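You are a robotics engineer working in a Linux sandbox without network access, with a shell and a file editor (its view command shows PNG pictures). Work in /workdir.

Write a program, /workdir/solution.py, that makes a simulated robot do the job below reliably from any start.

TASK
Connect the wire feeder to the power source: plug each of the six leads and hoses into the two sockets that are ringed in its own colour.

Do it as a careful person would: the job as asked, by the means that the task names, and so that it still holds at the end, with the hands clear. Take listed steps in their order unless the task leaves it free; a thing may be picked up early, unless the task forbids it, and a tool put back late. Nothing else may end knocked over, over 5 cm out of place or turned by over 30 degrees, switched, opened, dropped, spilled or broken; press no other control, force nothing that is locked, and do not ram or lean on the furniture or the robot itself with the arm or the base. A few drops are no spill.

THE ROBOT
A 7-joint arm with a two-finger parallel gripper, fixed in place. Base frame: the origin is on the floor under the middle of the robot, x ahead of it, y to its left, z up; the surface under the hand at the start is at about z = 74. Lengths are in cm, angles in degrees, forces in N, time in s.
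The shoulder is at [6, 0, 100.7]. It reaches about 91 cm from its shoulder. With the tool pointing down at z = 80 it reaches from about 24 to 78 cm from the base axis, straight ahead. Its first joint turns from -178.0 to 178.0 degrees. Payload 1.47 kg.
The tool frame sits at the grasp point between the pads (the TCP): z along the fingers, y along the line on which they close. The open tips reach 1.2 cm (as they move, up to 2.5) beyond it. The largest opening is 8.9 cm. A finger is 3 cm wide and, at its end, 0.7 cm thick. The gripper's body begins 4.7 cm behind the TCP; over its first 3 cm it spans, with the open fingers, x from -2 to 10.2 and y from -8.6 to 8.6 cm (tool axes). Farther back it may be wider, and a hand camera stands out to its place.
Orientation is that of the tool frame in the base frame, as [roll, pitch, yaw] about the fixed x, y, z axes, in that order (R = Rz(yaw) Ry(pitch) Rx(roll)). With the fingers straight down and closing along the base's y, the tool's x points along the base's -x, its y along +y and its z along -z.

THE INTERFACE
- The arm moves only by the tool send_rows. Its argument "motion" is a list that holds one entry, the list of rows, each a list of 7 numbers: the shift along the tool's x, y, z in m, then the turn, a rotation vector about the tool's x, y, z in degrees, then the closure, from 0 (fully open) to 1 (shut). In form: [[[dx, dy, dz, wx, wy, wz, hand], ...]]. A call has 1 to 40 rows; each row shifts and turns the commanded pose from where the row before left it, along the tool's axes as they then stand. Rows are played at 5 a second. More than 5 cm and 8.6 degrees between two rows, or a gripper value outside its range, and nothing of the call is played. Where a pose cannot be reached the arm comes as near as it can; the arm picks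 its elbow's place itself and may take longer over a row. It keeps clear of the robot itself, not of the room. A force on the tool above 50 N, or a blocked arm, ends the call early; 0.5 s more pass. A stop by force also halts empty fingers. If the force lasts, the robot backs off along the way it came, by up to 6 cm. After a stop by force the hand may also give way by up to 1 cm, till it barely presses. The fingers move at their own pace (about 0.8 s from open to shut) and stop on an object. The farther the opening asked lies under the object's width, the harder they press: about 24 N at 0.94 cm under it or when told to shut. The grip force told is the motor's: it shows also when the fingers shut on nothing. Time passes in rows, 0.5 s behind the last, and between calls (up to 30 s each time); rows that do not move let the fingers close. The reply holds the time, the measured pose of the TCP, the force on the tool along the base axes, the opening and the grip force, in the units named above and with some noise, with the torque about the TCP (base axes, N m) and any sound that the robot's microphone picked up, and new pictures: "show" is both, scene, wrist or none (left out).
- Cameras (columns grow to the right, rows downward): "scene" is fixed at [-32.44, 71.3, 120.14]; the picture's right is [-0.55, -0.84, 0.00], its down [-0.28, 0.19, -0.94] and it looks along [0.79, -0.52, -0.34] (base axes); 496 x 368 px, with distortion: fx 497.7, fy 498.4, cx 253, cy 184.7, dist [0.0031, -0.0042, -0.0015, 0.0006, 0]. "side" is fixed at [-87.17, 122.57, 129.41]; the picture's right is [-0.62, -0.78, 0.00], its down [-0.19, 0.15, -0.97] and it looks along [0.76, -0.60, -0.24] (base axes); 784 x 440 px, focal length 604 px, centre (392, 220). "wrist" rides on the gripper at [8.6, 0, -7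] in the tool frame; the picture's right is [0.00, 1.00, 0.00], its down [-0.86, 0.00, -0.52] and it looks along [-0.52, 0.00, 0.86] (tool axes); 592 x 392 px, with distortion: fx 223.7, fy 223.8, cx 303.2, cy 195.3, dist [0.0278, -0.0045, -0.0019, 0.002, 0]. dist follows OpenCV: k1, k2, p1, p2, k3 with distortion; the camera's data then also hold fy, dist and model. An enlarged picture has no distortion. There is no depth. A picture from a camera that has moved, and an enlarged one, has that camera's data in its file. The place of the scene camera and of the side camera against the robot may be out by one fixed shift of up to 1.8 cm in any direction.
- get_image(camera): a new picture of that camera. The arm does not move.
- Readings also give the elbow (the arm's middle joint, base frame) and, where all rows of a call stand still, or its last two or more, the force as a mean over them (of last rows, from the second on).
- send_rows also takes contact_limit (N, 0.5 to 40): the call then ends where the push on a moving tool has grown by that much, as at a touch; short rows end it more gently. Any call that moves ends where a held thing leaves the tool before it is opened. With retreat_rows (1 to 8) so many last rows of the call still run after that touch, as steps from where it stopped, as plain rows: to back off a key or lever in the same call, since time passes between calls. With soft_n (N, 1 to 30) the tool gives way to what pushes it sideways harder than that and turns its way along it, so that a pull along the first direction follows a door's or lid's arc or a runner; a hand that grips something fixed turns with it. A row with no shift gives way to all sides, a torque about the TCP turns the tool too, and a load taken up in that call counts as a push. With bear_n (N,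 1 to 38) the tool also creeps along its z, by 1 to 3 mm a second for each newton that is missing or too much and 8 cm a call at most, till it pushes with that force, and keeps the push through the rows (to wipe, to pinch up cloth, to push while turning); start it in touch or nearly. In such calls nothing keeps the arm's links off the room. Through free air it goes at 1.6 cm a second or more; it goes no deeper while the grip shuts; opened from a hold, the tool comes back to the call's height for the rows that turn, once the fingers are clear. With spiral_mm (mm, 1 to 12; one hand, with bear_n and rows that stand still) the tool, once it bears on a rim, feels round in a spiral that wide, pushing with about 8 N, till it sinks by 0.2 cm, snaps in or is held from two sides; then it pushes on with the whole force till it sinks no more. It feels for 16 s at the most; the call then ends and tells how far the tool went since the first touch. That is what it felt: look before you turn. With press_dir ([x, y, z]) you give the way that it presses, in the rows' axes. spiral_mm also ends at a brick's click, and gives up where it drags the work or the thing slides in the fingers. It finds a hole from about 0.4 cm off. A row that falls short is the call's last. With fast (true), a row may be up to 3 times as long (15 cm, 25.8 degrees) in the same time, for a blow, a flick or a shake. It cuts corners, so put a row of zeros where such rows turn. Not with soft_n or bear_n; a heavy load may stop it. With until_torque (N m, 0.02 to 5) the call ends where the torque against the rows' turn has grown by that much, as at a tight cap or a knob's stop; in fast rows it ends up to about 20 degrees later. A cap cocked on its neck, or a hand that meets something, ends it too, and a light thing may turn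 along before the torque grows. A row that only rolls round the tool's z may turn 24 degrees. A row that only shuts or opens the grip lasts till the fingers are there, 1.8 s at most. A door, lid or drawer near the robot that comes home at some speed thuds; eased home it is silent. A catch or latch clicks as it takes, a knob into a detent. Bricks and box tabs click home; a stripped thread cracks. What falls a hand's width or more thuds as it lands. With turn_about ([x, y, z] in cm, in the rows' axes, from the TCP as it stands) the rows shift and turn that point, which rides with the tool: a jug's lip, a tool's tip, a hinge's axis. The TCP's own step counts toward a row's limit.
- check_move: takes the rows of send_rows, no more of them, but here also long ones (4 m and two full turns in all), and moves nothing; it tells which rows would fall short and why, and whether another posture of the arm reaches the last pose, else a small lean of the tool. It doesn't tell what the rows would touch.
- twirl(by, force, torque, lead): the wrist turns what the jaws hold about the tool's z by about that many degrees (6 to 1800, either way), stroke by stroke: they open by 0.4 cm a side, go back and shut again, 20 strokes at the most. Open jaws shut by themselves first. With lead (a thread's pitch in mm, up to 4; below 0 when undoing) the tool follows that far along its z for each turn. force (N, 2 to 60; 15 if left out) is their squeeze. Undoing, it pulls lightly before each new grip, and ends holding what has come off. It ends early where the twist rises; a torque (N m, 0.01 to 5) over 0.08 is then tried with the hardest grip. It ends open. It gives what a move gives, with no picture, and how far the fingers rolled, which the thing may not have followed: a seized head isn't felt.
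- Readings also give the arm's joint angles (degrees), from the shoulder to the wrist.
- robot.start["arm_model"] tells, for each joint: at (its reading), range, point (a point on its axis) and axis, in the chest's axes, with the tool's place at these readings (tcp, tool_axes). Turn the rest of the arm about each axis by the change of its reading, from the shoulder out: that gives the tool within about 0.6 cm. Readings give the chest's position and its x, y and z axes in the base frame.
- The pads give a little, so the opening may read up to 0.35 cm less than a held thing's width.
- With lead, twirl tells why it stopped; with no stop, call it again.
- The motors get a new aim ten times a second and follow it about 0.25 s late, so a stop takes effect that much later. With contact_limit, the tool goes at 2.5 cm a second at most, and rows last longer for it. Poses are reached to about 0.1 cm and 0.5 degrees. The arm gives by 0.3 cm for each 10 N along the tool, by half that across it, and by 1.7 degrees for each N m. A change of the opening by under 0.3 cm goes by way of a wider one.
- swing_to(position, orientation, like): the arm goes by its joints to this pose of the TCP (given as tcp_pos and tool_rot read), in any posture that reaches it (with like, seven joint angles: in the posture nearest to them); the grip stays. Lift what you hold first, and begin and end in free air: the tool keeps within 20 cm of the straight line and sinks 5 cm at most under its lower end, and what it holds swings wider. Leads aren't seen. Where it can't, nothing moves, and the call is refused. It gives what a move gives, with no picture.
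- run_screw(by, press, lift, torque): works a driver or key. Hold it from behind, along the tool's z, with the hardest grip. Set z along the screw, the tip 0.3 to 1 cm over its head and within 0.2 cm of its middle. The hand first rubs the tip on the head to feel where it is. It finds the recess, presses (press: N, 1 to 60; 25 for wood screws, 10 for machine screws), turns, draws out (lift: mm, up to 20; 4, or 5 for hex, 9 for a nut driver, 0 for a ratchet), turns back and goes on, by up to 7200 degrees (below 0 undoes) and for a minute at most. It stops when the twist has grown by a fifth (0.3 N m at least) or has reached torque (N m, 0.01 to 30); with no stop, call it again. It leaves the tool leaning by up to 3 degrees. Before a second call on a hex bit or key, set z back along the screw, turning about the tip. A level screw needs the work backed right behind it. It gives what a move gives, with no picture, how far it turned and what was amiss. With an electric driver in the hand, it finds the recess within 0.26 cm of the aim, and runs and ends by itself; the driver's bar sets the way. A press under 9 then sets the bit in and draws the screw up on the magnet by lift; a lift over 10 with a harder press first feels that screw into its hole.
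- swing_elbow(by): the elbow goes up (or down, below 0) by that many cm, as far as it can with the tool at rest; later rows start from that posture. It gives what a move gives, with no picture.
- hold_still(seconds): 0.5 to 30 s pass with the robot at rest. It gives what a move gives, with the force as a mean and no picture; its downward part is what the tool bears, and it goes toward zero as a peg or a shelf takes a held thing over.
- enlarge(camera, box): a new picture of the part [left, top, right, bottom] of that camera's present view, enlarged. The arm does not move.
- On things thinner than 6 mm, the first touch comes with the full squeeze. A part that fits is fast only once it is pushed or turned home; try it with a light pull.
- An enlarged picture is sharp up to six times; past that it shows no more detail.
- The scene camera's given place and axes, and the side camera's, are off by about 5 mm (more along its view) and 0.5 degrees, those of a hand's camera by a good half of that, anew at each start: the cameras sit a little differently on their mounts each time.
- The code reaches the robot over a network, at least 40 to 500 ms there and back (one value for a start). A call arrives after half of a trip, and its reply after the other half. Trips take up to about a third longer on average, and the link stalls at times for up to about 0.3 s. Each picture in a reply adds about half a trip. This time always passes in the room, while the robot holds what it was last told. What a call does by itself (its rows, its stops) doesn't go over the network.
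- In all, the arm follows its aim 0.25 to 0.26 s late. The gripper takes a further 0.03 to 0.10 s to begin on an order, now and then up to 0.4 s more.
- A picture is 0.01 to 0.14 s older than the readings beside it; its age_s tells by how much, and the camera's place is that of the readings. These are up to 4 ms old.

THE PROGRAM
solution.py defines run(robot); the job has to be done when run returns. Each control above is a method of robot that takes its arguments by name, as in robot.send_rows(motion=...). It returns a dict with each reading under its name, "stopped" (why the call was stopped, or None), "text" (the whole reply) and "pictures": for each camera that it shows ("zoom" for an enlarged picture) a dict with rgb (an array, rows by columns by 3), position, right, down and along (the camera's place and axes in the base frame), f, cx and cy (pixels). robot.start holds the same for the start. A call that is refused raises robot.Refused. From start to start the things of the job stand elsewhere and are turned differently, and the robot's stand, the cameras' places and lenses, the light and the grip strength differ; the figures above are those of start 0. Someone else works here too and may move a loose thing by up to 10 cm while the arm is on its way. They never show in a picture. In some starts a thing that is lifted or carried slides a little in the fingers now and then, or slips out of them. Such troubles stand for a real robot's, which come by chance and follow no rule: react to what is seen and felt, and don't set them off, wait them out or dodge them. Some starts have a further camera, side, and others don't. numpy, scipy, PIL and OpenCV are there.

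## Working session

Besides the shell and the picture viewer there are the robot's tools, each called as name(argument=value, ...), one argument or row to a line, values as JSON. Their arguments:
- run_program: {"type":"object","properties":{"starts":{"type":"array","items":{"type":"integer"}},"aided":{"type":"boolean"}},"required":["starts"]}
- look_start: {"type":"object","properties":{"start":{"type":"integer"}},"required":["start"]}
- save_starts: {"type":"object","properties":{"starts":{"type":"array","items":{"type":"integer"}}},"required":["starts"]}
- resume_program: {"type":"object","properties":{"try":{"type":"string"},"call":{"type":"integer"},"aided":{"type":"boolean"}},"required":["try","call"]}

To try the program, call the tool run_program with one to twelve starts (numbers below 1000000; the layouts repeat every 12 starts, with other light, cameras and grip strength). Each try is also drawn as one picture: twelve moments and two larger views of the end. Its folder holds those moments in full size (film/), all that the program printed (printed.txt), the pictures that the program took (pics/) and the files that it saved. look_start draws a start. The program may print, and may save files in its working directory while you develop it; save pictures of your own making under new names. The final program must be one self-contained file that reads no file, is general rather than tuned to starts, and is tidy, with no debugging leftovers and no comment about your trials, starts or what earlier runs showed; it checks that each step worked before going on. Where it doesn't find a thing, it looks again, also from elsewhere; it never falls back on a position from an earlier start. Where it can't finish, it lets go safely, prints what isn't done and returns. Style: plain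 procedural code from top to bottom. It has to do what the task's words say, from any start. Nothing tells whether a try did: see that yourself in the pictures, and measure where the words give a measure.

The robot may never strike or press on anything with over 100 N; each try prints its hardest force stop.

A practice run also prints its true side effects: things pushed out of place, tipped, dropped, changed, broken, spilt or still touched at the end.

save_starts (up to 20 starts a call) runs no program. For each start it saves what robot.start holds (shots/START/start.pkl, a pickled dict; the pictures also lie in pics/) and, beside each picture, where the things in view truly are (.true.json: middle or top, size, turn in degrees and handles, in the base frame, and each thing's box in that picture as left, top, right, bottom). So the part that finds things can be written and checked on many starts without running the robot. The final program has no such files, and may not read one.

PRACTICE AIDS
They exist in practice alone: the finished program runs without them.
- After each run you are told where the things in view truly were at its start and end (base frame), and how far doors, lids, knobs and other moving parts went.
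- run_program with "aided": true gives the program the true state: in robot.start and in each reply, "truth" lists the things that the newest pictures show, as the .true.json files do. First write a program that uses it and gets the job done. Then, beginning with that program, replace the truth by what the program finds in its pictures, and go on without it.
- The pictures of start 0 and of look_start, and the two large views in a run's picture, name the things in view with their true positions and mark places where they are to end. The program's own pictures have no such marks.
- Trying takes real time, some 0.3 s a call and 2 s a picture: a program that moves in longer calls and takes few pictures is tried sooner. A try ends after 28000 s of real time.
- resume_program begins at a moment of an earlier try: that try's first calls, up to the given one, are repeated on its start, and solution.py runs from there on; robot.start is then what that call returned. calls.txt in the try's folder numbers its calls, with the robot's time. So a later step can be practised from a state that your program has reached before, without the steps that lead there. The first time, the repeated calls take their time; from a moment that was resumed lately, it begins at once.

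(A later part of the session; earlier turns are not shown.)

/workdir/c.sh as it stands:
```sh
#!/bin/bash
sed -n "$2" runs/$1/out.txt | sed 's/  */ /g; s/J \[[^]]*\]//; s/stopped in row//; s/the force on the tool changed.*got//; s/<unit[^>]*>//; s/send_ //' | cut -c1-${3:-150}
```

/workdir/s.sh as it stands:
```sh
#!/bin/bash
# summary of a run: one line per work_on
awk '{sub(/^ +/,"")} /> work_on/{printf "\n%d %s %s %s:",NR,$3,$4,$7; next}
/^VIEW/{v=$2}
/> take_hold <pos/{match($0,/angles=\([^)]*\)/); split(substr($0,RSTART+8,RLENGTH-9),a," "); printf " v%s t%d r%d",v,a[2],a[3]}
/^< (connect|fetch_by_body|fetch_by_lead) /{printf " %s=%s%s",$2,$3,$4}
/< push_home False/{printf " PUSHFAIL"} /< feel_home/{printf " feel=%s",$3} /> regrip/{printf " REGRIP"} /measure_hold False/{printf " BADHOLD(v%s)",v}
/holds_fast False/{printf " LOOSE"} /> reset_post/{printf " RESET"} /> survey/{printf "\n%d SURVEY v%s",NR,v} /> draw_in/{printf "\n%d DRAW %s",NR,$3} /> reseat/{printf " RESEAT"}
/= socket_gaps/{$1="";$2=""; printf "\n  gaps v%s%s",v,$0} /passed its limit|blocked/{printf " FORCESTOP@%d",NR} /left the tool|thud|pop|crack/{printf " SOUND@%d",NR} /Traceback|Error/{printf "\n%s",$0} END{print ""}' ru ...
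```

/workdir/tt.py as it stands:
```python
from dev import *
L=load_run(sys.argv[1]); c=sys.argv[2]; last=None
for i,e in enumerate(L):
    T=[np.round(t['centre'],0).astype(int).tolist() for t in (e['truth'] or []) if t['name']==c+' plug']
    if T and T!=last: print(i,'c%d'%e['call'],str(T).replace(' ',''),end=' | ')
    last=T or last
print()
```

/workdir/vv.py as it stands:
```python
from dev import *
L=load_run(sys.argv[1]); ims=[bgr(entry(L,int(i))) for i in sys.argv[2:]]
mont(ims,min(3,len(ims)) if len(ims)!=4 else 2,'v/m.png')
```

```bash
cd /workdir; for r in 159 160 161; do echo "== $r"; grep -n SCRAMBLE runs/023_start$r/out.txt | cut -c1-100; ./s.sh 023_start$r | cut -c1-200; done
```

```text
== 159
68:SCRAMBLED <green [47.9,26.84,76.18] h70 p0 s0.00>
90:SCRAMBLED <black [44.46,10.15,76.18] h31 p0 s0.00>
119:SCRAMBLED <red [48.35,38.08,76.18] h123 p0 s0.00>
141:SCRAMBLED <red [63.18,39.72,84.98] h-147 p0 s0.00>
142:SCRAMBLE DONE
 RESET RESET RESET v9 t0 r0 v11 t0 r0 v15 t30 r-3 v17 t0 r0 
143 SURVEY v17 
161 red [58.94,-2.0,74.88] s0.90: RESET connect=noroom v23 t30 r-12 fetch_by_body=moved 
195 purple [57.17,43.01,74.88] s0.69: RESET connect=noroom v25 t20 r6 fetch_by_body=moved 
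228 purple [57.65,-23.01,74.88] s0.88: RESET v27 t20 r0 OK red 
305 yellow [52.23,-23.99,74.88] s0.89: RESET v33 t20 r0 OK bla 
383 blue [46.01,-37.25,74.88] s0.77: connect=noroom fetch_by_body=noroom v40 t0 r0 fetch_by_lead=moved blu gre 
490 green [48.33,26.3,74.88] s0.78: RESET connect=noroom fetch_by_body=noroom v49 t0 r0 fetch_by_lead=moved red pur 
602 green [45.97,19.67,74.88] s0.77: v57 t20 r0 PUSHFAIL feel=True OK 
650 SURVEY v59 RESET 
673 yellow [51.68,30.82,74.88] s0.58: v65 t20 r0 SOUND@699 PUSHFAIL connect=putback 
707 yellow [54.72,17.65,74.88] s0.79: RESET 
720 SURVEY v68 
738 yellow [58.52,18.35,74.88] s0.71: 
746 SURVEY v74 bla 
801 yellow [58.57,18.55,74.88] s0.47: 
809 SURVEY v83 RESET 
832 SURVEY v87 
  gaps v93  blu:None gre:0.10 bla:0.05 pur:0.10 yel:0.45 red:0.05 RESEAT v93 t20 r0 
  gaps v95  blu:None gre:0.15 bla:0.05 pur:0.10 yel:0.45 red:0.10 RESEAT v95 t20 r0 SOUND@873 
  gaps v97  blu:None gre:0.10 bla:-0.00 pur:0.10 yel:0.30 red:0.10 
  gaps v99  red:0.10 bla:0.05 gre:0.10 yel:0.10 blu:0.10 pur:0.15 blu 
  gaps v104  blu:0.10 gre:0.10 bla:-0.00 pur:0.10 yel:0.05 red:0.10 
  gaps v106  red:0.10 bla:-0.00 gre:0.10 yel:0.15 blu:0.10 pur:0.15 
== 160
77:SCRAMBLED <black [51.92,1.83,76.21] h86 p0 s0.00>
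99:SCRAMBLED <red [51.63,34.7,76.21] h-40 p0 s0.00>
121:SCRAMBLED <yellow [25.64,45.13,76.21] h180 p0 s0.00>
143:SCRAMBLED <blue [48.63,38.31,76.21] h94 p0 s0.00>
144:SCRAMBLE DONE
 RESET RESET RESET v11 t0 r0 SOUND@73 SOUND@75 v13 t0 r0 v15 t0 r0 v17 t40 r-15 
145 SURVEY v17 RESET 
168 SURVEY v21 
186 SURVEY v25 
204 red [53.24,35.08,74.91] s0.89: connect=noroom v31 t30 r25 fetch_by_body=moved 
233 purple [67.66,15.55,74.91] s1.00: connect=noroom v33 t10 r19 fetch_by_body=moved 
262 purple [20.24,61.83,74.91] s0.73: connect=noroom v35 t20 r12 fetch_by_body=moved 
291 red [54.98,20.55,74.91] s0.76: RESET v37 t20 r0 OK yel blu 
404 purple [18.42,57.75,74.91] s0.77: RESET v46 t20 r0 OK gre pur blu 
554 yellow [67.96,11.19,74.91] s1.00: v58 t20 r5 OK red gre 
662 SURVEY v65 RESET 
685 DRAW black 
686 SURVEY v69 
704 DRAW black 
705 SURVEY v73 
723 DRAW black 
724 SURVEY v77 
742 DRAW black 
743 SURVEY v81 
761 DRAW black 
762 SURVEY v85 
780 DRAW black 
  gaps v91  blu:0.10 gre:0.10 bla:None pur:0.10 yel:0.10 red:0.10 
  gaps v93  red:0.10 bla:None gre:0.10 yel:0.05 blu:0.05 pur:0.05 
792 SURVEY v93 
810 SURVEY v97 RESET 
833 SURVEY v101 
851 DRAW black 
852 SURVEY v105 
870 DRAW black 
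871 SURVEY v109 
889 DRAW black 
890 SURVEY v113 
908 DRAW black 
909 SURVEY v117 
927 DRAW black 
928 SURVEY v121 
946 DRAW black 
  gaps v127  blu:0.15 gre:0.15 bla:None pur:0.10 yel:0.10 red:0.10 
  gaps v129  red:0.10 bla:None gre:0.10 yel:0.05 blu:0.05 pur:0.05 
958 SURVEY v129 
976 SURVEY v133 
994 SURVEY v137 
1012 DRAW black 
1013 SURVEY v141 
1031 DRAW black 
1032 SURVEY v145 
1050 DRAW black 
1051 SURVEY v149 
1069 DRAW black 
1070 SURVEY v153 
1088 DRAW black 
1089 SURVEY v157 
1107 DRAW black 
  gaps v163  blu:0.10 gre:0.10 bla:None pur:0.10 yel:0.15 red:0.10 
  gaps v165  red:0.10 bla:None gre:0.10 yel:0.10 blu:0.05 pur:0.05 
== 161
68:SCRAMBLED <yellow [50.6,-10.5,76.2] h55 p0 s0.00>
90:SCRAMBLED <red [43.8,30.99,76.2] h1 p0 s0.00>
112:SCRAMBLED <black [60.8,15.89,76.2] h43 p0 s0.00>
134:SCRAMBLED <red [56.75,8.81,76.2] h-32 p0 s0.00>
135:SCRAMBLE DONE
 RESET RESET RESET v9 t0 r0 v11 t0 r0 v13 t0 r0 v15 t0 r0 
136 SURVEY v15 
154 purple [56.57,-25.29,74.9] s0.97: connect=noroom v21 t0 r25 fetch_by_body=moved 
183 purple [62.54,40.5,74.9] s0.89: connect=noroom v23 t20 r19 fetch_by_body=moved pur 
248 red [47.52,-22.66,74.9] s0.75: RESET v28 t20 r0 OK 
289 yellow [53.74,-10.77,74.9] s1.00: connect=noroom v31 t30 r0 fetch_by_body=moved pur blu 
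390 SURVEY v37 
408 blue [57.35,-34.2,74.9] s0.88: connect=noroom v43 t20 r-12 fetch_by_body=moved 
437 red [57.54,9.48,74.9] s0.86: RESET v45 t20 r0 OK 
478 black [62.12,14.72,74.9] s0.97: v48 t20 r-5 OK 
514 yellow [51.46,29.73,74.9] s0.96: v51 t20 r0 connect=missed 
533 yellow [51.48,29.73,74.9] s0.69: v53 t0 r0 fetch_by_body=missed blu 
589 SURVEY v56 RESET 
612 yellow [51.55,-2.73,74.9] s0.44: v62 t20 r0 connect=putback 
643 yellow [47.04,-2.93,74.9] s0.61: v64 t20 r0 connect=putback bla 
710 yellow [51.41,-5.61,74.9] s0.89: v69 t20 r-5 connect=missed gre gre 
802 yellow [51.57,-4.08,74.9] s0.77: v77 t30 r0 fetch_by_body=missed 
822 yellow [51.57,30.02,74.9] s0.62: v80 t0 r0 fetch_by_lead=missed 
846 yellow [52.13,-3.57,74.9] s0.74: RESET v83 t0 r0 fetch_by_lead=moved 
880 yellow [45.11,-6.04,74.9] s0.73: v85 t20 r0 connect=missed 
899 yellow [46.1,-6.63,74.9] s0.71: RESET v87 t0 r0 fetch_by_body=missed 
924 yellow [46.14,-6.59,74.9] s0.76: RESET v90 t0 r0 fetch_by_lead=moved yel 
994 yellow [51.91,30.17,74.9] s0.68: v95 t20 r0 connect=missed 
1013 yellow [49.35,26.34,74.9] s0.70: v97 t0 r0 fetch_by_body=missed 
1033 yellow [49.46,26.2,74.9] s0.70: v100 t0 r0 fetch_by_lead=moved yel 
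  gaps v105  blu:0.20 gre:0.15 bla:0.05 pur:0.20 yel:0.10 red:0.15 
  gaps v107  red:0.15 bla:-0.00 gre:0.15 yel:0.10 blu:0.25 pur:0.15 
```

View /workdir/runs/023_start159/film.png

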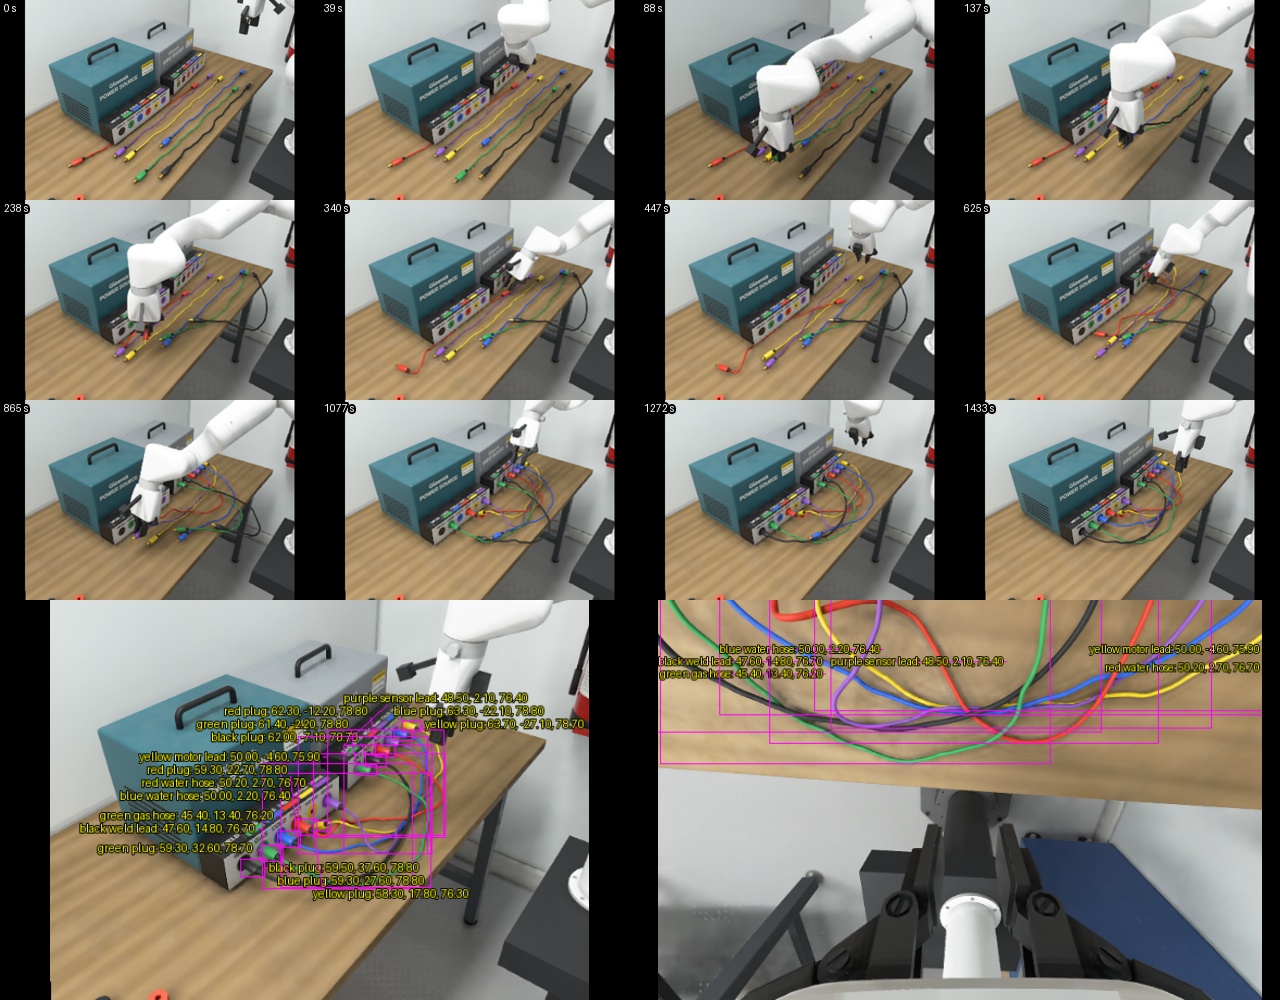

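```bash
cd /workdir && ./c.sh 023_start159 '686,720p' 170; ./c.sh 023_start159 '850,880p' 170; python3 tt.py 023_start159 yellow | tail -12; python3 vv.py 023_start159 65 66 68 83 92 103
```

```text
 .c333 t991 3 [51.52,29.9,79.96] [87.0,20.0,0.0] F [1.1,-0.6,-0.1] w 2.22  
 .c334 t994 8 contact [51.73,29.89,77.79] [87.0,20.0,0.0] F [2.1,0.1,3.1] w 2.22  STOP  8: 
 .c335 t995 1 [51.67,29.89,77.88] [87.0,20.0,-0.0] F [1.5,0.2,3.7] w 1.86  
 < take_hold True
 .c336 t1000 6 contact [51.57,29.84,85.74] [87.0,20.0,0.0] F [0.1,-0.7,-1.1] w 1.79  
 > insert  <colour=yellow middle=[-0.2,-0.0,3.12] lean=20.20>
 .c337 t1005 13 contact [54.17,17.75,86.85] [-0.0,20.0,0.0] F [0.3,-0.4,0.2] w 1.79  
 .c338 t1009 5 contact [54.1,17.63,81.72] [-0.0,20.0,0.0] F [0.7,0.2,-0.4] w 1.79  
 VIEW 66 call 339
 = measure_hold True
 hold <colour=yellow middle=[-1.15,0.0,4.06] lean=20.54>
 .c340 t1011 4 [56.64,17.74,82.88] [-1.0,21.0,0.0] F [0.2,-0.2,-0.3] w 1.79  
 > push_home  <colour=yellow middle=[-1.15,0.0,4.06] lean=20.54>
 .c341 t1013 15 contact [57.96,17.63,82.85] [-1.0,20.0,0.0] F [0.6,0.3,-0.8] w 0.01  STOP  7: the held thing left the tool; the commanded pose is now the measured one
 < push_home False
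 = gap_left 0.69
 .c342 t1015 7 [54.7,17.62,82.97] [-1.0,21.0,-0.0] F [0.1,0.0,0.0] w 0.01  
 < insert False
 .c343 t1017 1 [54.69,17.61,82.96] [-1.0,21.0,-0.0] F [-0.1,0.8,-0.4] w 2.87  
 .c344 t1019 3 contact [54.7,17.63,86.04] [-1.0,21.0,-0.0] F [-0.2,0.0,0.6] w 2.87  
 < connect put back
> work_on <yellow [54.72,17.65,74.88] h87 p0 s0.79>
 > inspect <yellow [54.72,17.65,74.88] h87 p0 s0.79>
 .c345 t1025 13 contact [46.31,9.28,92.02] [87.0,25.0,0.0] F [-0.2,-0.8,0.2] w 2.87  
 .c346 t1026 1 show [46.32,9.28,92.02] [87.0,25.0,0.0] F [0.6,-0.3,-0.2] w 2.87  
 VIEW 67 call 346
 plugs bla[49,29]1.00 blu[46,24]0.95 yel[58,18]0.56
 .c347 t1033 11 contact [54.66,14.97,85.21] [156.0,20.0,0.0] F [0.3,-0.5,-0.6] w 2.87  
 > reset_posture
 .c348 t1043 7 contact [38.54,9.82,104.03] [156.0,20.0,-0.0] F [-0.2,1.1,-0.1] w 2.87  
 .c349 t1046 swing positio,orienta,like [38.48,10.02,104.02] [17.0,0.0,0.0] F [0.9,-0.4,-0.2] w 2.87  
 < reset_posture True
 .c350 t1057 21 contact [54.76,15.03,85.39] [156.0,20.0,-0.0] F [-0.1,0.3,0.3] w 2.87  
 VIEW 68 call 351
> survey -12.00
> check_sockets
 .c413 t1296 18 [52.45,32.99,88.47] [-1.0,20.0,0.0] F [-0.1,0.0,0.1] w 2.91  
 VIEW 92 call 414
 .c415 t1298 5 [52.3,17.94,88.22] [-0.0,20.0,0.0] F [-0.7,0.6,-0.4] w 2.91  
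 VIEW 93 call 416
 = socket_gaps blu:None gre:0.10 bla:0.05 pur:0.10 yel:0.45 red:0.05
 > reseat  yellow 0.45
 > take_hold <position=[57.55,17.65,80.84] angles=(-0.63 20.00 0.00) opening=3.00 depth=0.80> (1.50 2.20)
 .c417 t1300 3 [57.52,17.68,83.66] [-1.0,20.0,-0.0] F [-0.5,-0.3,0.4] w 3.01  
 .c418 t1302 8 contact [57.56,17.62,81.0] [-1.0,20.0,-0.0] F [-0.1,0.3,-0.2] w 3.01  
 .c419 t1303 1 [57.58,17.61,81.01] [-1.0,20.0,0.0] F [0.2,0.3,0.4] w 0.01  
 .c420 t1304 1 [57.58,17.61,81.02] [-1.0,20.0,0.0] F [0.0,0.6,0.6] w 3.29  
 .c421 t1307 4 contact [57.47,17.62,85.97] [-0.0,20.0,0.0] F [-0.3,0.2,0.5] w 3.29  
 < take_hold False
 .c422 t1314 6 contact [52.45,32.86,88.37] [-1.0,20.0,-0.0] F [0.6,0.2,-0.3] w 3.29  
 VIEW 94 call 423
 .c424 t1321 5 contact [52.43,17.67,88.32] [-1.0,20.0,-0.0] F [-0.3,-0.2,-0.5] w 3.29  
 VIEW 95 call 425
 = socket_gaps blu:None gre:0.15 bla:0.05 pur:0.10 yel:0.45 red:0.10
 > reseat  yellow 0.45
 > take_hold <position=[57.55,17.65,80.84] angles=(-0.63 20.00 0.00) opening=3.00 depth=0.80> (1.50 2.20)
 .c426 t1325 3 contact [57.54,17.73,83.93] [-1.0,20.0,-0.0] F [0.4,-0.9,-0.3] w 3.03  
 .c427 t1327 8 contact [57.55,17.58,80.82] [-1.0,20.0,-0.0] F [0.8,-0.5,0.9] w 3.03  
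 .c428 t1329 1 [57.55,17.6,80.81] [-1.0,20.0,-0.0] F [0.0,-0.8,0.2] w 0.00  STOP  1: the held thing left the tool; the commanded pose is now the measured one
 .c429 t1330 1 [57.55,17.6,80.81] [-1.0,20.0,-0.0] F [0.4,0.5,-0.2] w 3.29  
 .c430 t1333 4 contact [57.58,17.62,85.99] [-1.0,20.0,-0.0] F [0.4,0.1,-0.3] w 3.29  
 < take_hold False
 .c431 t1340 6 contact [52.59,32.76,88.05] [-1.0,20.0,-0.0] F [-0.7,0.4,-0.8] w 3.29  
 VIEW 96 call 432
 .c433 t1347 5 contact [52.45,17.78,88.41] [-1.0,20.0,-0.0] F [0.6,0.2,-0.6] w 3.29  
 VIEW 97 call 434
0 c2 [[53,42,75],[52,-24,75]] | 26 c123 [[54,42,75],[52,-24,75]] | 34 c169 [[52,32,75],[60,-28,79]] | 35 c178 [[52,32,75],[64,-27,79]] | 52 c271 [[52,31,75],[64,-27,79]] | 66 c339 [[55,18,78],[64,-27,79]] | 67 c346 [[58,18,76],[64,-27,79]] | 
```

View /workdir/v/m.png

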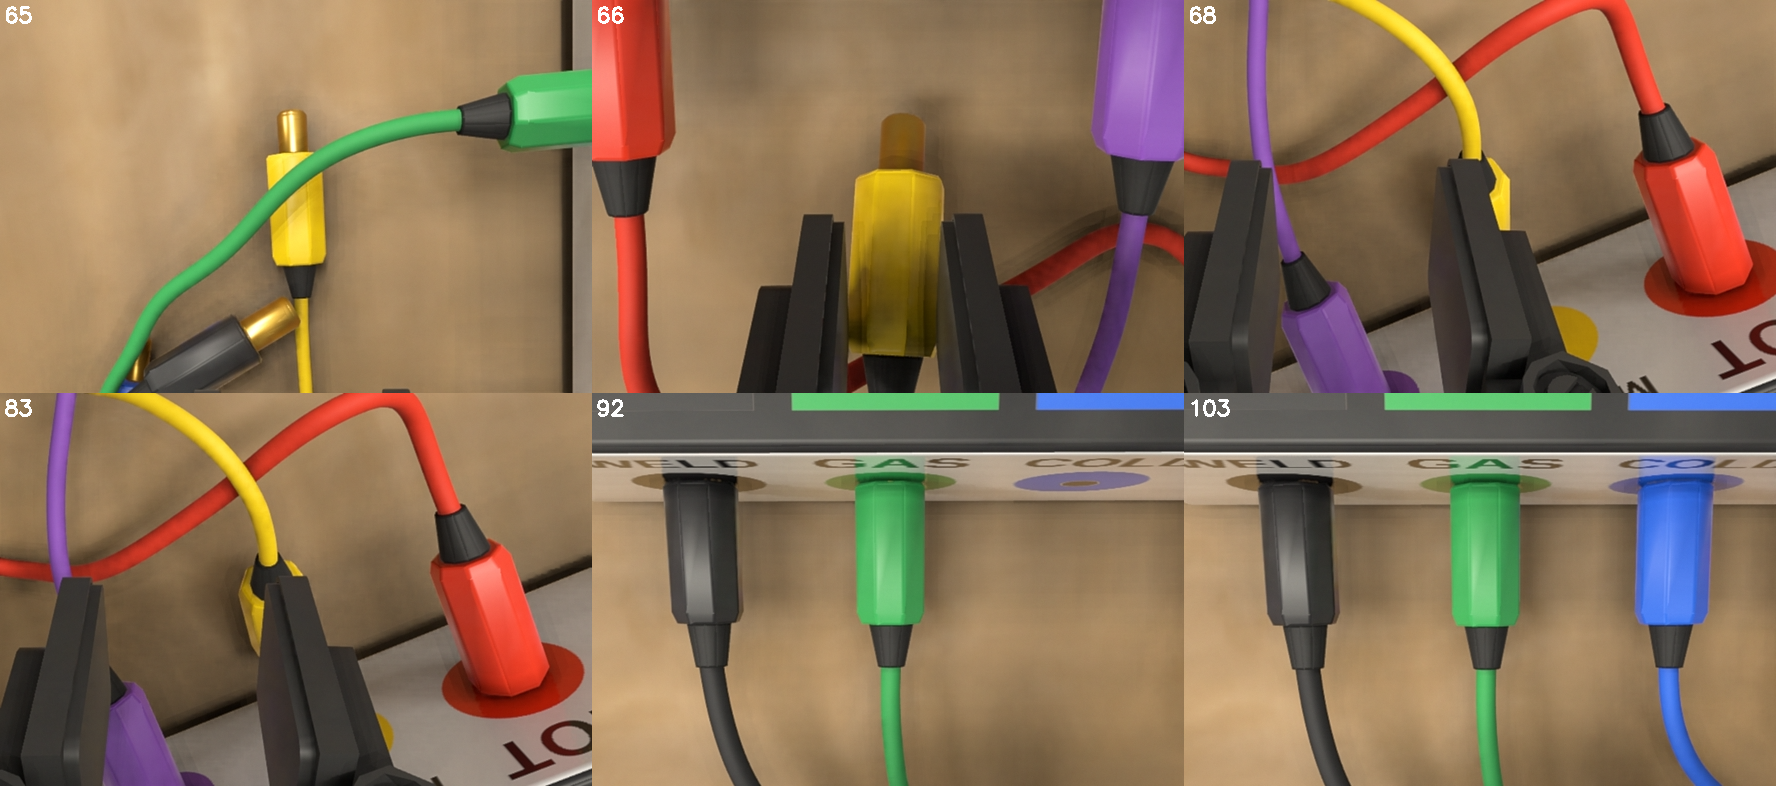

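```bash
cd /workdir && python3 tt.py 023_start161 yellow; ./c.sh 023_start161 '520,552p;618,642p' 150; python3 vv.py 023_start161 51 53 62 69 77 85
```

```text
0 c2 [[52,32,75],[51,-34,75]] | 10 c38 [[51,29,75],[53,-11,75]] | 12 c51 [[51,29,75],[54,-11,75]] | 29 c140 [[51,29,75],[55,-2,75]] | 30 c148 [[51,30,75],[56,-2,75]] | 32 c161 [[51,30,75],[52,-3,75]] | 34 c170 [[51,30,75],[51,-3,75]] | 44 c219 [[52,30,75],[51,-3,75]] | 63 c313 [[51,30,75],[47,-3,75]] | 65 c329 [[51,30,75],[52,-4,75]] | 70 c355 [[51,30,75],[53,-4,75]] | 75 c381 [[52,30,75],[52,-4,75]] | 84 c426 [[52,30,75],[46,-7,75]] | 91 c463 [[50,26,75],[44,-16,75]] | 93 c472 [[49,26,75],[54,-29,79]] | 94 c480 [[49,26,75],[58,-29,79]] | 96 c488 [[50,26,75],[58,-29,79]] | 98 c496 [[49,26,75],[58,-29,79]] | 101 c511 [[52,23,75],[58,-29,79]] | 103 c520 [[61,13,79],[58,-29,79]] | 104 c528 [[64,14,79],[58,-29,79]] | 
 .c254 t760 4 [49.56,24.71,85.36] [72.0,20.0,0.0] F [-0.2,0.0,0.8] w 2.91  
 VIEW 51 call 255
 = refine_plug <yellow [51.48,29.73,74.9] h76 p0 s0.55>
 < inspect (<yellow [51.48,29.73,74.9] h76 p0 s0.69> view50)
 > connect <yellow [51.48,29.73,74.9] h76 p0 s0.69> view50
 = hemmed_in False
 > take_hold <position=[51.25,28.76,76.91] angles=(76.21 20.00 0.00) opening=2.25 depth=0.80> (1.60 2.05)
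 .c256 t762 3 [51.26,28.77,79.92] [76.0,20.0,-0.0] F [0.7,-0.9,0.2] w 2.20  
 .c257 t764 8 contact [51.3,28.86,78.96] [76.0,20.0,-0.0] F [-0.3,0.7,2.4] w 2.20  STOP  6: 
 .c258 t765 1 [51.25,28.83,78.92] [76.0,20.0,-0.0] F [-0.6,-0.2,1.3] w 2.54  
 .c259 t768 5 contact [51.39,28.78,85.94] [76.0,20.0,-0.0] F [0.1,-0.2,-1.1] w 2.54  
 < take_hold False
 < connect missed
> work_on <yellow [51.48,29.73,74.9] h76 p0 s0.69>
 > inspect <yellow [51.48,29.73,74.9] h76 p0 s0.69>
 .c260 t774 5 contact [41.61,22.98,91.79] [76.0,25.0,0.0] F [0.5,-0.6,-1.3] w 2.54  
 .c261 t775 1 show [41.62,22.99,91.79] [76.0,25.0,0.0] F [0.2,-0.3,0.5] w 2.54  
 VIEW 52 call 261
 plugs gre[41,44]0.80 yel[52,30]0.71 bla[37,-38]1.00 blu[49,-27]1.00 gre[43,-22]0.93 yel[51,-4]0.89
 .c262 t782 4 contact [50.13,24.41,85.35] [72.0,20.0,0.0] F [0.9,-0.6,-0.5] w 2.54  
 VIEW 53 call 263
 = refine_plug <yellow [51.76,29.8,74.9] h75 p0 s0.59>
 < inspect (<yellow [51.76,29.8,74.9] h75 p0 s0.65> view52)
 > fetch_by_body <yellow [51.76,29.8,74.9] h75 p0 s0.65> view52
 = hemmed_in False
 = free_spot [48.76,32.8,74.01]
 > take_hold <position=[51.76,29.8,76.55] angles=(74.99 0.00 0.00) opening=2.25 depth=0.80> (1.40 2.90)
 .c264 t786 4 contact [51.73,29.79,79.59] [75.0,0.0,-0.0] F [0.6,-0.3,-0.4] w 2.20  
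 .c265 t788 8 contact [51.85,29.89,78.99] [75.0,0.0,-0.0] F [-0.9,-0.3,2.2] w 2.20  STOP  5: 
 .c266 t788 1 [51.75,29.86,78.99] [75.0,0.0,0.0] F [0.3,0.5,2.2] w 2.52  
 .c267 t792 5 contact [51.92,29.86,85.88] [75.0,0.0,0.0] F [-0.6,0.2,-1.0] w 2.52  
 < take_hold False
 < fetch_by_body missed
 .c298 t894 4 [52.19,-8.35,85.32] [96.0,20.0,-0.0] F [0.7,0.0,-0.3] w 2.91  
 VIEW 62 call 299
 = refine_plug <yellow [51.04,-2.93,74.9] h83 p0 s0.51>
 < inspect (<yellow [51.04,-2.93,74.9] h83 p0 s0.61> view61)
 > connect <yellow [51.04,-2.93,74.9] h83 p0 s0.61> view61
 = hemmed_in False
 > take_hold <position=[50.91,-3.92,76.91] angles=(82.86 20.00 0.00) opening=2.25 depth=0.80> (1.60 2.05)
 .c300 t896 3 [50.97,-3.98,80.01] [83.0,20.0,0.0] F [0.7,-0.3,0.0] w 2.22  
 .c301 t898 8 contact [50.96,-3.97,77.32] [83.0,20.0,-0.0] F [-0.7,0.9,2.0] w 2.23  STOP  8: 
 .c302 t900 1 [50.94,-3.94,77.52] [83.0,21.0,-0.0] F [0.0,-1.0,2.8] w 1.87  
 < take_hold True
 .c303 t904 6 contact [50.97,-3.89,85.96] [83.0,20.0,-0.0] F [-0.3,0.2,-0.5] w 1.87  
 > insert  <colour=yellow middle=[0.03,-0.0,2.81] lean=20.50>
 .c304 t907 12 contact [51.48,-10.18,86.04] [60.0,21.0,0.0] F [1.3,5.8,-1.3] w 1.87  STOP  4: 
 .c305 t910 23 contact [48.76,-9.91,85.68] [57.0,21.0,-0.0] F [0.3,6.6,-1.3] w 1.87  STOP  5: 
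 < insert False
 .c306 t912 3 contact [48.74,-9.66,88.02] [57.0,21.0,0.0] F [3.0,9.1,-3.5] w 1.87  
 = free_spot [47.04,-2.93,74.01]
 > put_down [47.04,-2.93,74.01] 82.86 20.50
 .c307 t916 5 contact [46.98,-3.39,88.16] [83.0,21.0,0.0] F [0.0,-2.6,-2.3] w 1.87  
 .c308 t920 6 contact [46.96,-3.21,79.39] [83.0,20.0,-0.0] F [-0.6,-0.2,-0.2] w 1.87  
 .c309 t922 7 contact [47.01,-3.26,77.52] [83.0,20.0,-0.0] F [-0.2,-1.6,1.2] w 1.87  STOP  7: 
 .c310 t923 1 [47.01,-3.26,77.51] [83.0,20.0,-0.0] F [-0.2,0.7,-0.1] w 2.82  
 .c311 t927 6 contact [46.98,-3.27,86.0] [83.0,20.0,-0.0] F [0.1,0.6,1.1] w 2.82  
 < connect put back
```

View /workdir/v/m.png

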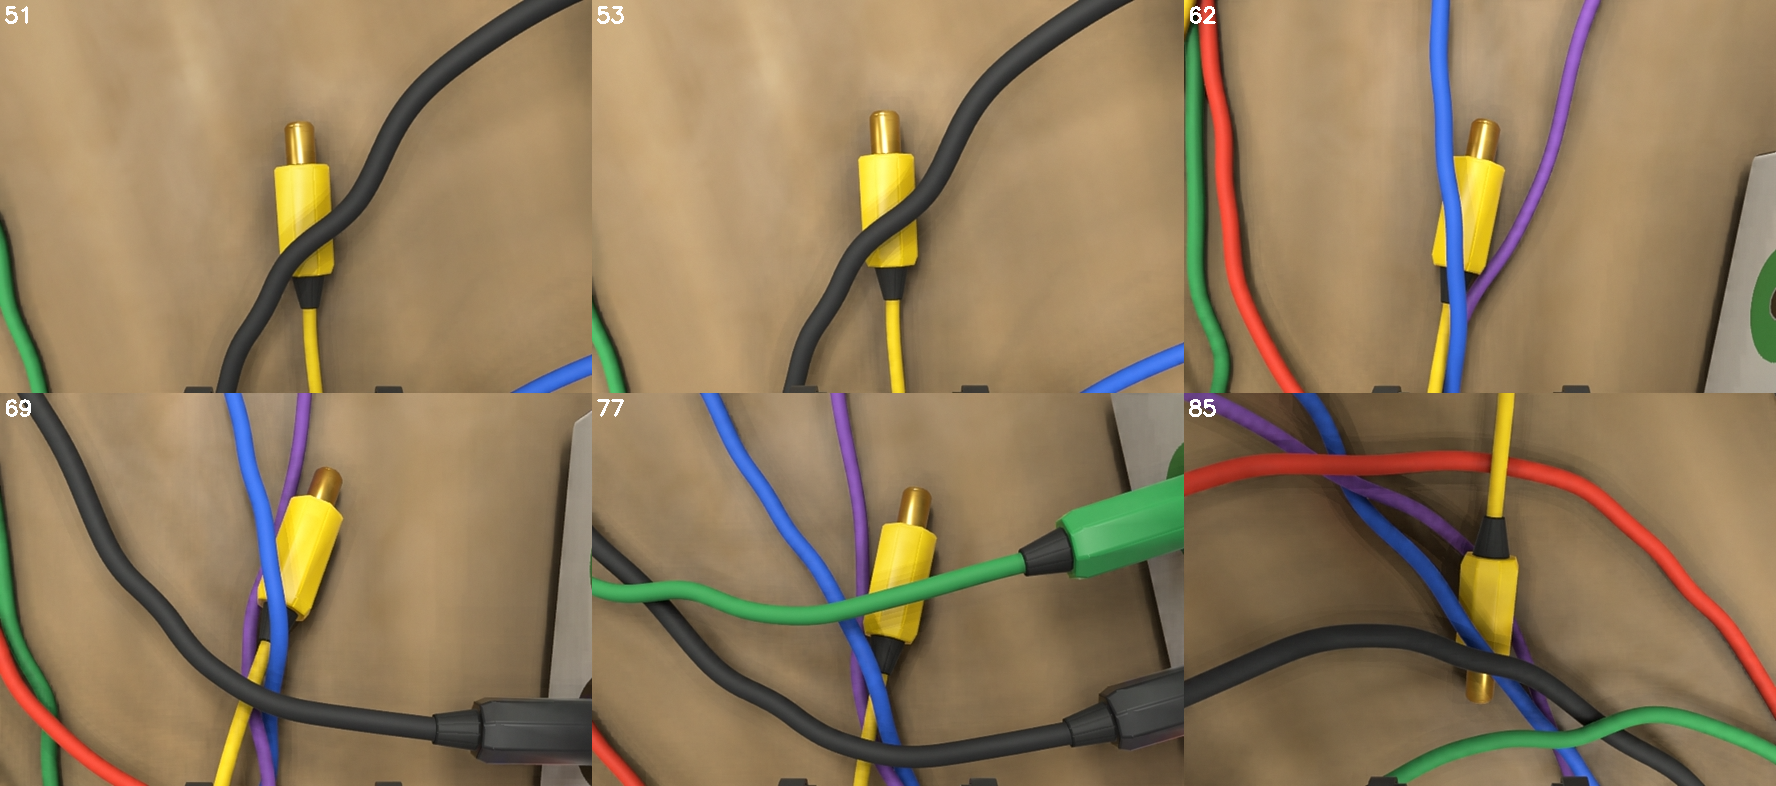

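```bash
cd /workdir && r=165; grep -n SCRAMBLE runs/023_start$r/out.txt | cut -c1-100; ./s.sh 023_start$r | grep -v SURVEY | cut -c1-170 | head -70; python3 tt.py 023_start165 blue | cut -c1-1500
```

```text
63:SCRAMBLED <purple [55.56,13.96,76.2] h49 p0 s0.00>
85:SCRAMBLED <black [46.29,5.61,76.2] h144 p0 s0.00>
107:SCRAMBLED <blue [43.5,-26.89,76.2] h60 p0 s0.00>
129:SCRAMBLED <purple [51.75,-9.44,76.2] h169 p0 s0.00>
130:SCRAMBLE DONE
 RESET RESET v9 t30 r0 v11 t0 r0 v13 t0 r0 v15 t0 r0 
149 purple [56.24,13.43,74.9] s0.81: connect=noroom v21 t0 r0 fetch_by_body=moved pur 
214 red [61.56,-34.8,74.9] s0.99: v26 t20 r5 OK gre bla blu 
358 blue [59.99,-28.28,74.9] s1.00: connect=noroom v38 t40 r12 fetch_by_body=missed 
381 blue [60.94,-27.55,74.9] s0.80: connect=noroom v41 t30 r9 fetch_by_lead=missed red yel yel bla 
556 green [45.8,29.04,74.9] s0.81: RESET v55 t20 r0 OK 
596 blue [61.07,-27.56,74.9] s0.55: RESET connect=noroom fetch_by_body=noroom v59 t30 r-6 fetch_by_lead=missed 
630 blue [62.34,-26.16,74.9] s0.61: connect=noroom fetch_by_body=noroom v62 t30 r9 fetch_by_lead=missed 
659 purple [54.25,17.34,74.9] s0.69: v64 t20 r0 connect=missed 
678 blue [62.34,-26.18,74.9] s0.61: connect=noroom fetch_by_body=noroom v67 t10 r0 fetch_by_lead=missed 
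707 purple [54.08,17.37,74.9] s1.00: v69 t10 r0 fetch_by_body=missed 
727 purple [53.99,17.41,74.9] s1.00: v72 t0 r0 fetch_by_lead=moved 
756 purple [47.4,20.26,74.9] s1.00: connect=noroom v74 t0 r0 fetch_by_body=missed 
783 purple [48.49,17.42,74.9] s0.55: v76 t20 r0 connect=missed 
802 purple [48.73,17.49,74.9] s0.74: v79 t0 r0 fetch_by_lead=missed 
826 purple [49.07,17.12,74.91] s1.00: RESET v81 t20 r0 connect=missed 
849 blue [62.33,-25.92,74.9] s0.61: connect=noroom fetch_by_body=noroom v84 t0 r0 fetch_by_lead=moved 
883 blue [54.8,-28.5,74.9] s0.81: connect=noroom v86 t0 r25 fetch_by_body=missed 
906 blue [61.46,-23.0,74.9] s1.00: connect=noroom v88 t0 r25 fetch_by_body=missed 
929 blue [61.48,-22.87,74.9] s1.00: connect=noroom v91 t0 r0 fetch_by_lead=moved 
960 blue [54.65,-28.15,74.9] s1.00: RESET connect=noroom fetch_by_body=noroom v94 t10 r0 fetch_by_lead=moved 
999 blue [54.32,-26.56,74.9] s0.50: connect=noroom fetch_by_body=noroom v97 t0 r0 fetch_by_lead=moved 
1033 blue [54.39,-25.66,74.9] s0.75: v99 t20 r0 PUSHFAIL feel=False feel=False connect=putback 
1095 blue [54.45,-25.91,74.9] s1.00: v104 t20 r0 PUSHFAIL feel=False feel=False connect=putback 
1157 blue [54.13,-26.36,74.9] s0.92: v109 t20 r0 PUSHFAIL feel=False feel=False connect=putback 
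1219 blue [54.73,-28.49,74.9] s0.91: v114 t20 r0 PUSHFAIL feel=False feel=False REGRIP connect=putback 
1282 blue [56.56,10.83,74.9] s0.80: connect=noroom v119 t40 r-19 fetch_by_body=moved 
1311 blue [51.61,2.46,74.9] s0.98: RESET 
1359 blue [56.87,6.56,74.9] s0.48: 
  gaps v137  blu:None gre:0.20 bla:0.05 pur:0.10 yel:0.10 red:0.10 
  gaps v139  red:0.10 bla:0.10 gre:0.30 yel:0.05 blu:0.05 pur:None RESEAT v139 t20 r0 PUSHFAIL PUSHFAIL 
  gaps v141  red:0.10 bla:0.10 gre:0.05 yel:-0.00 blu:-0.00 pur:None 
1434 DRAW blue v146 t0 r0 
1464 blue [59.94,5.61,74.9] s0.53: connect=noroom fetch_by_body=noroom v153 t0 r0 fetch_by_lead=missed 
1494 blue [59.56,5.22,74.9] s0.75: connect=noroom fetch_by_body=noroom v156 t10 r0 fetch_by_lead=moved 
1529 blue [51.7,2.56,74.9] s0.89: v158 t20 r0 connect=missed 
1548 blue [54.44,8.23,74.9] s0.54: v160 t0 r0 fetch_by_body=missed 
1622 DRAW blue v173 t0 r0 
1657 DRAW blue v178 t0 r0 
1697 blue [60.98,-1.12,74.9] s0.46: connect=noroom fetch_by_body=noroom v185 t0 r0 fetch_by_lead=missed 
1727 blue [60.62,-1.36,74.9] s0.74: connect=noroom v187 t40 r0 fetch_by_body=moved 
1755 purple [51.61,19.11,74.9] s0.76: RESET v189 t0 r0 fetch_by_body=missed 
1797 DRAW purple v194 t0 r0 
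1850 purple [47.6,6.33,74.9] s0.58: v204 t20 r0 connect=missed 
1869 purple [47.64,6.17,74.9] s0.99: v206 t0 r0 fetch_by_body=missed 
1889 purple [48.99,6.17,74.9] s0.70: v208 t20 r0 connect=putback pur 
1951 blue [58.65,2.34,74.9] s0.78: v213 t20 r0 connect=missed 
1970 blue [58.33,2.06,74.9] s1.00: v216 t0 r0 fetch_by_lead=missed 
1993 blue [57.77,1.95,74.9] s1.00: v218 t0 r0 fetch_by_body=missed 
2013 blue [56.35,2.03,74.9] s0.68: v220 t20 r0 connect=missed 
2032 blue [57.39,1.33,74.9] s0.82: v223 t0 r0 fetch_by_lead=missed 
2078 DRAW blue v228 t0 r0 
2112 DRAW blue v233 t0 r0 
2147 blue [54.78,3.63,74.9] s0.55: v239 t20 r0 SOUND@2164 connect=putback 
  gaps v241  blu:None gre:0.30 bla:0.05 pur:0.10 yel:0.15 red:0.15 RESEAT v241 t20 r0 PUSHFAIL PUSHFAIL 
  gaps v243  blu:None gre:0.05 bla:1.20 pur:0.10 yel:0.20 red:0.15 RESEAT v243 t20 r0 PUSHFAIL PUSHFAIL 
  gaps v245  blu:None gre:0.05 bla:-0.05 pur:0.10 yel:0.20 red:0.15 
  gaps v247  red:0.10 bla:0.10 gre:0.05 yel:0.05 blu:0.05 pur:0.10 
  gaps v249  blu:None gre:0.10 bla:-0.00 pur:0.10 yel:0.20 red:0.15 
  gaps v251  red:0.10 bla:0.10 gre:0.05 yel:0.05 blu:0.05 pur:0.10 
  gaps v253  blu:None gre:0.05 bla:-0.05 pur:0.10 yel:0.20 red:0.15 
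  gaps v255  red:0.05 bla:0.10 gre:0.05 yel:0.05 blu:0.05 pur:0.10 
0 c2 [[60,-29,75],[46,-51,75]] | 10 c35 [[61,-29,75],[46,-51,75]] | 14 c61 [[60,-29,75],[44,-30,76]] | 25 c112 [[60,-28,75],[44,-30,76]] | 30 c138 [[60,-28,75],[37,-33,75]] | 34 c163 [[60,-28,75],[37,-34,75]] | 36 c172 [[61,-28,75],[62,-36,79]] | 37 c180 [[61,-28,75],[67,-36,79]] | 47 c229 [[62,-26,75],[67,-36,79]] | 50 c246 [[62,-27,75],[67,-36,79]] | 53 c263 [[62,-26,75],[67,-36,79]] | 73 c358 [[63,-22,75],[67,-36,79]] | 85 c409 [[62,-23,75],[67,-36,79]] | 92 c439 [[64,-20,75],[67,-36,79]] | 95 c456 [[63,-18,75],[67,-36,79]] | 98 c470 [[56,-24,76],[67,-36,79]] | 100 c479 [[58,11,79],[67,-36,79]] | 103 c500 [[56,-24,76],[67,-36,79]] | 105 c509 [[58,11,80],[67,-36,79]] | 106 c513 [[58,11,79],[67,-36,79]] | 108 c530 [[57,-25,76],[67,-36,79]] | 110 c539 [[57,11,79],[67,-36,79]] | 111 c543 [[58,11,79],[67,-36,79]] | 113 c560 [[55,-28,76],[67,-36,79]] | 115 c569 [[58,11,80],[67,-36,79]] | 118 c590 [[59,9,76],[67,-36,79]] | 120 c605 [[57,6,75],[67,-36,79]] | 147 c672 [[60,5,75],[67,-36,79]] | 154 c691 [[62,5,75],[67,-36,79]] | 157 c706 [[54,8,75],[67,-36,79]] | 159 c714 [[55,8,75],[67,-36,79]] | 161 c722 [[56,8,75],[67,-36,79]] | 174 c753 [[57,8,75],[67,-36,79]] | 179 c775 [[61,-1,75],[67,-36,79]] | 186 c797 [[60,1,75],[67,-36,79]] | 188 c811 [[58,2,75],[67,-36,79]] | 217 c918 [[56,2,75],[67,-36,79]] | 219 c926 [[57,1,75],[67,-36,79]] | 221 c934 [[58,1,75],[67,-36,79]] | 224 c944 [[56,2,75],[67,-36,79]] | 229 c964 [[55,2,75],[67,-36,79]] | 234 c983 [[55,4,75],[67,-36,79]] | 240 c1
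```

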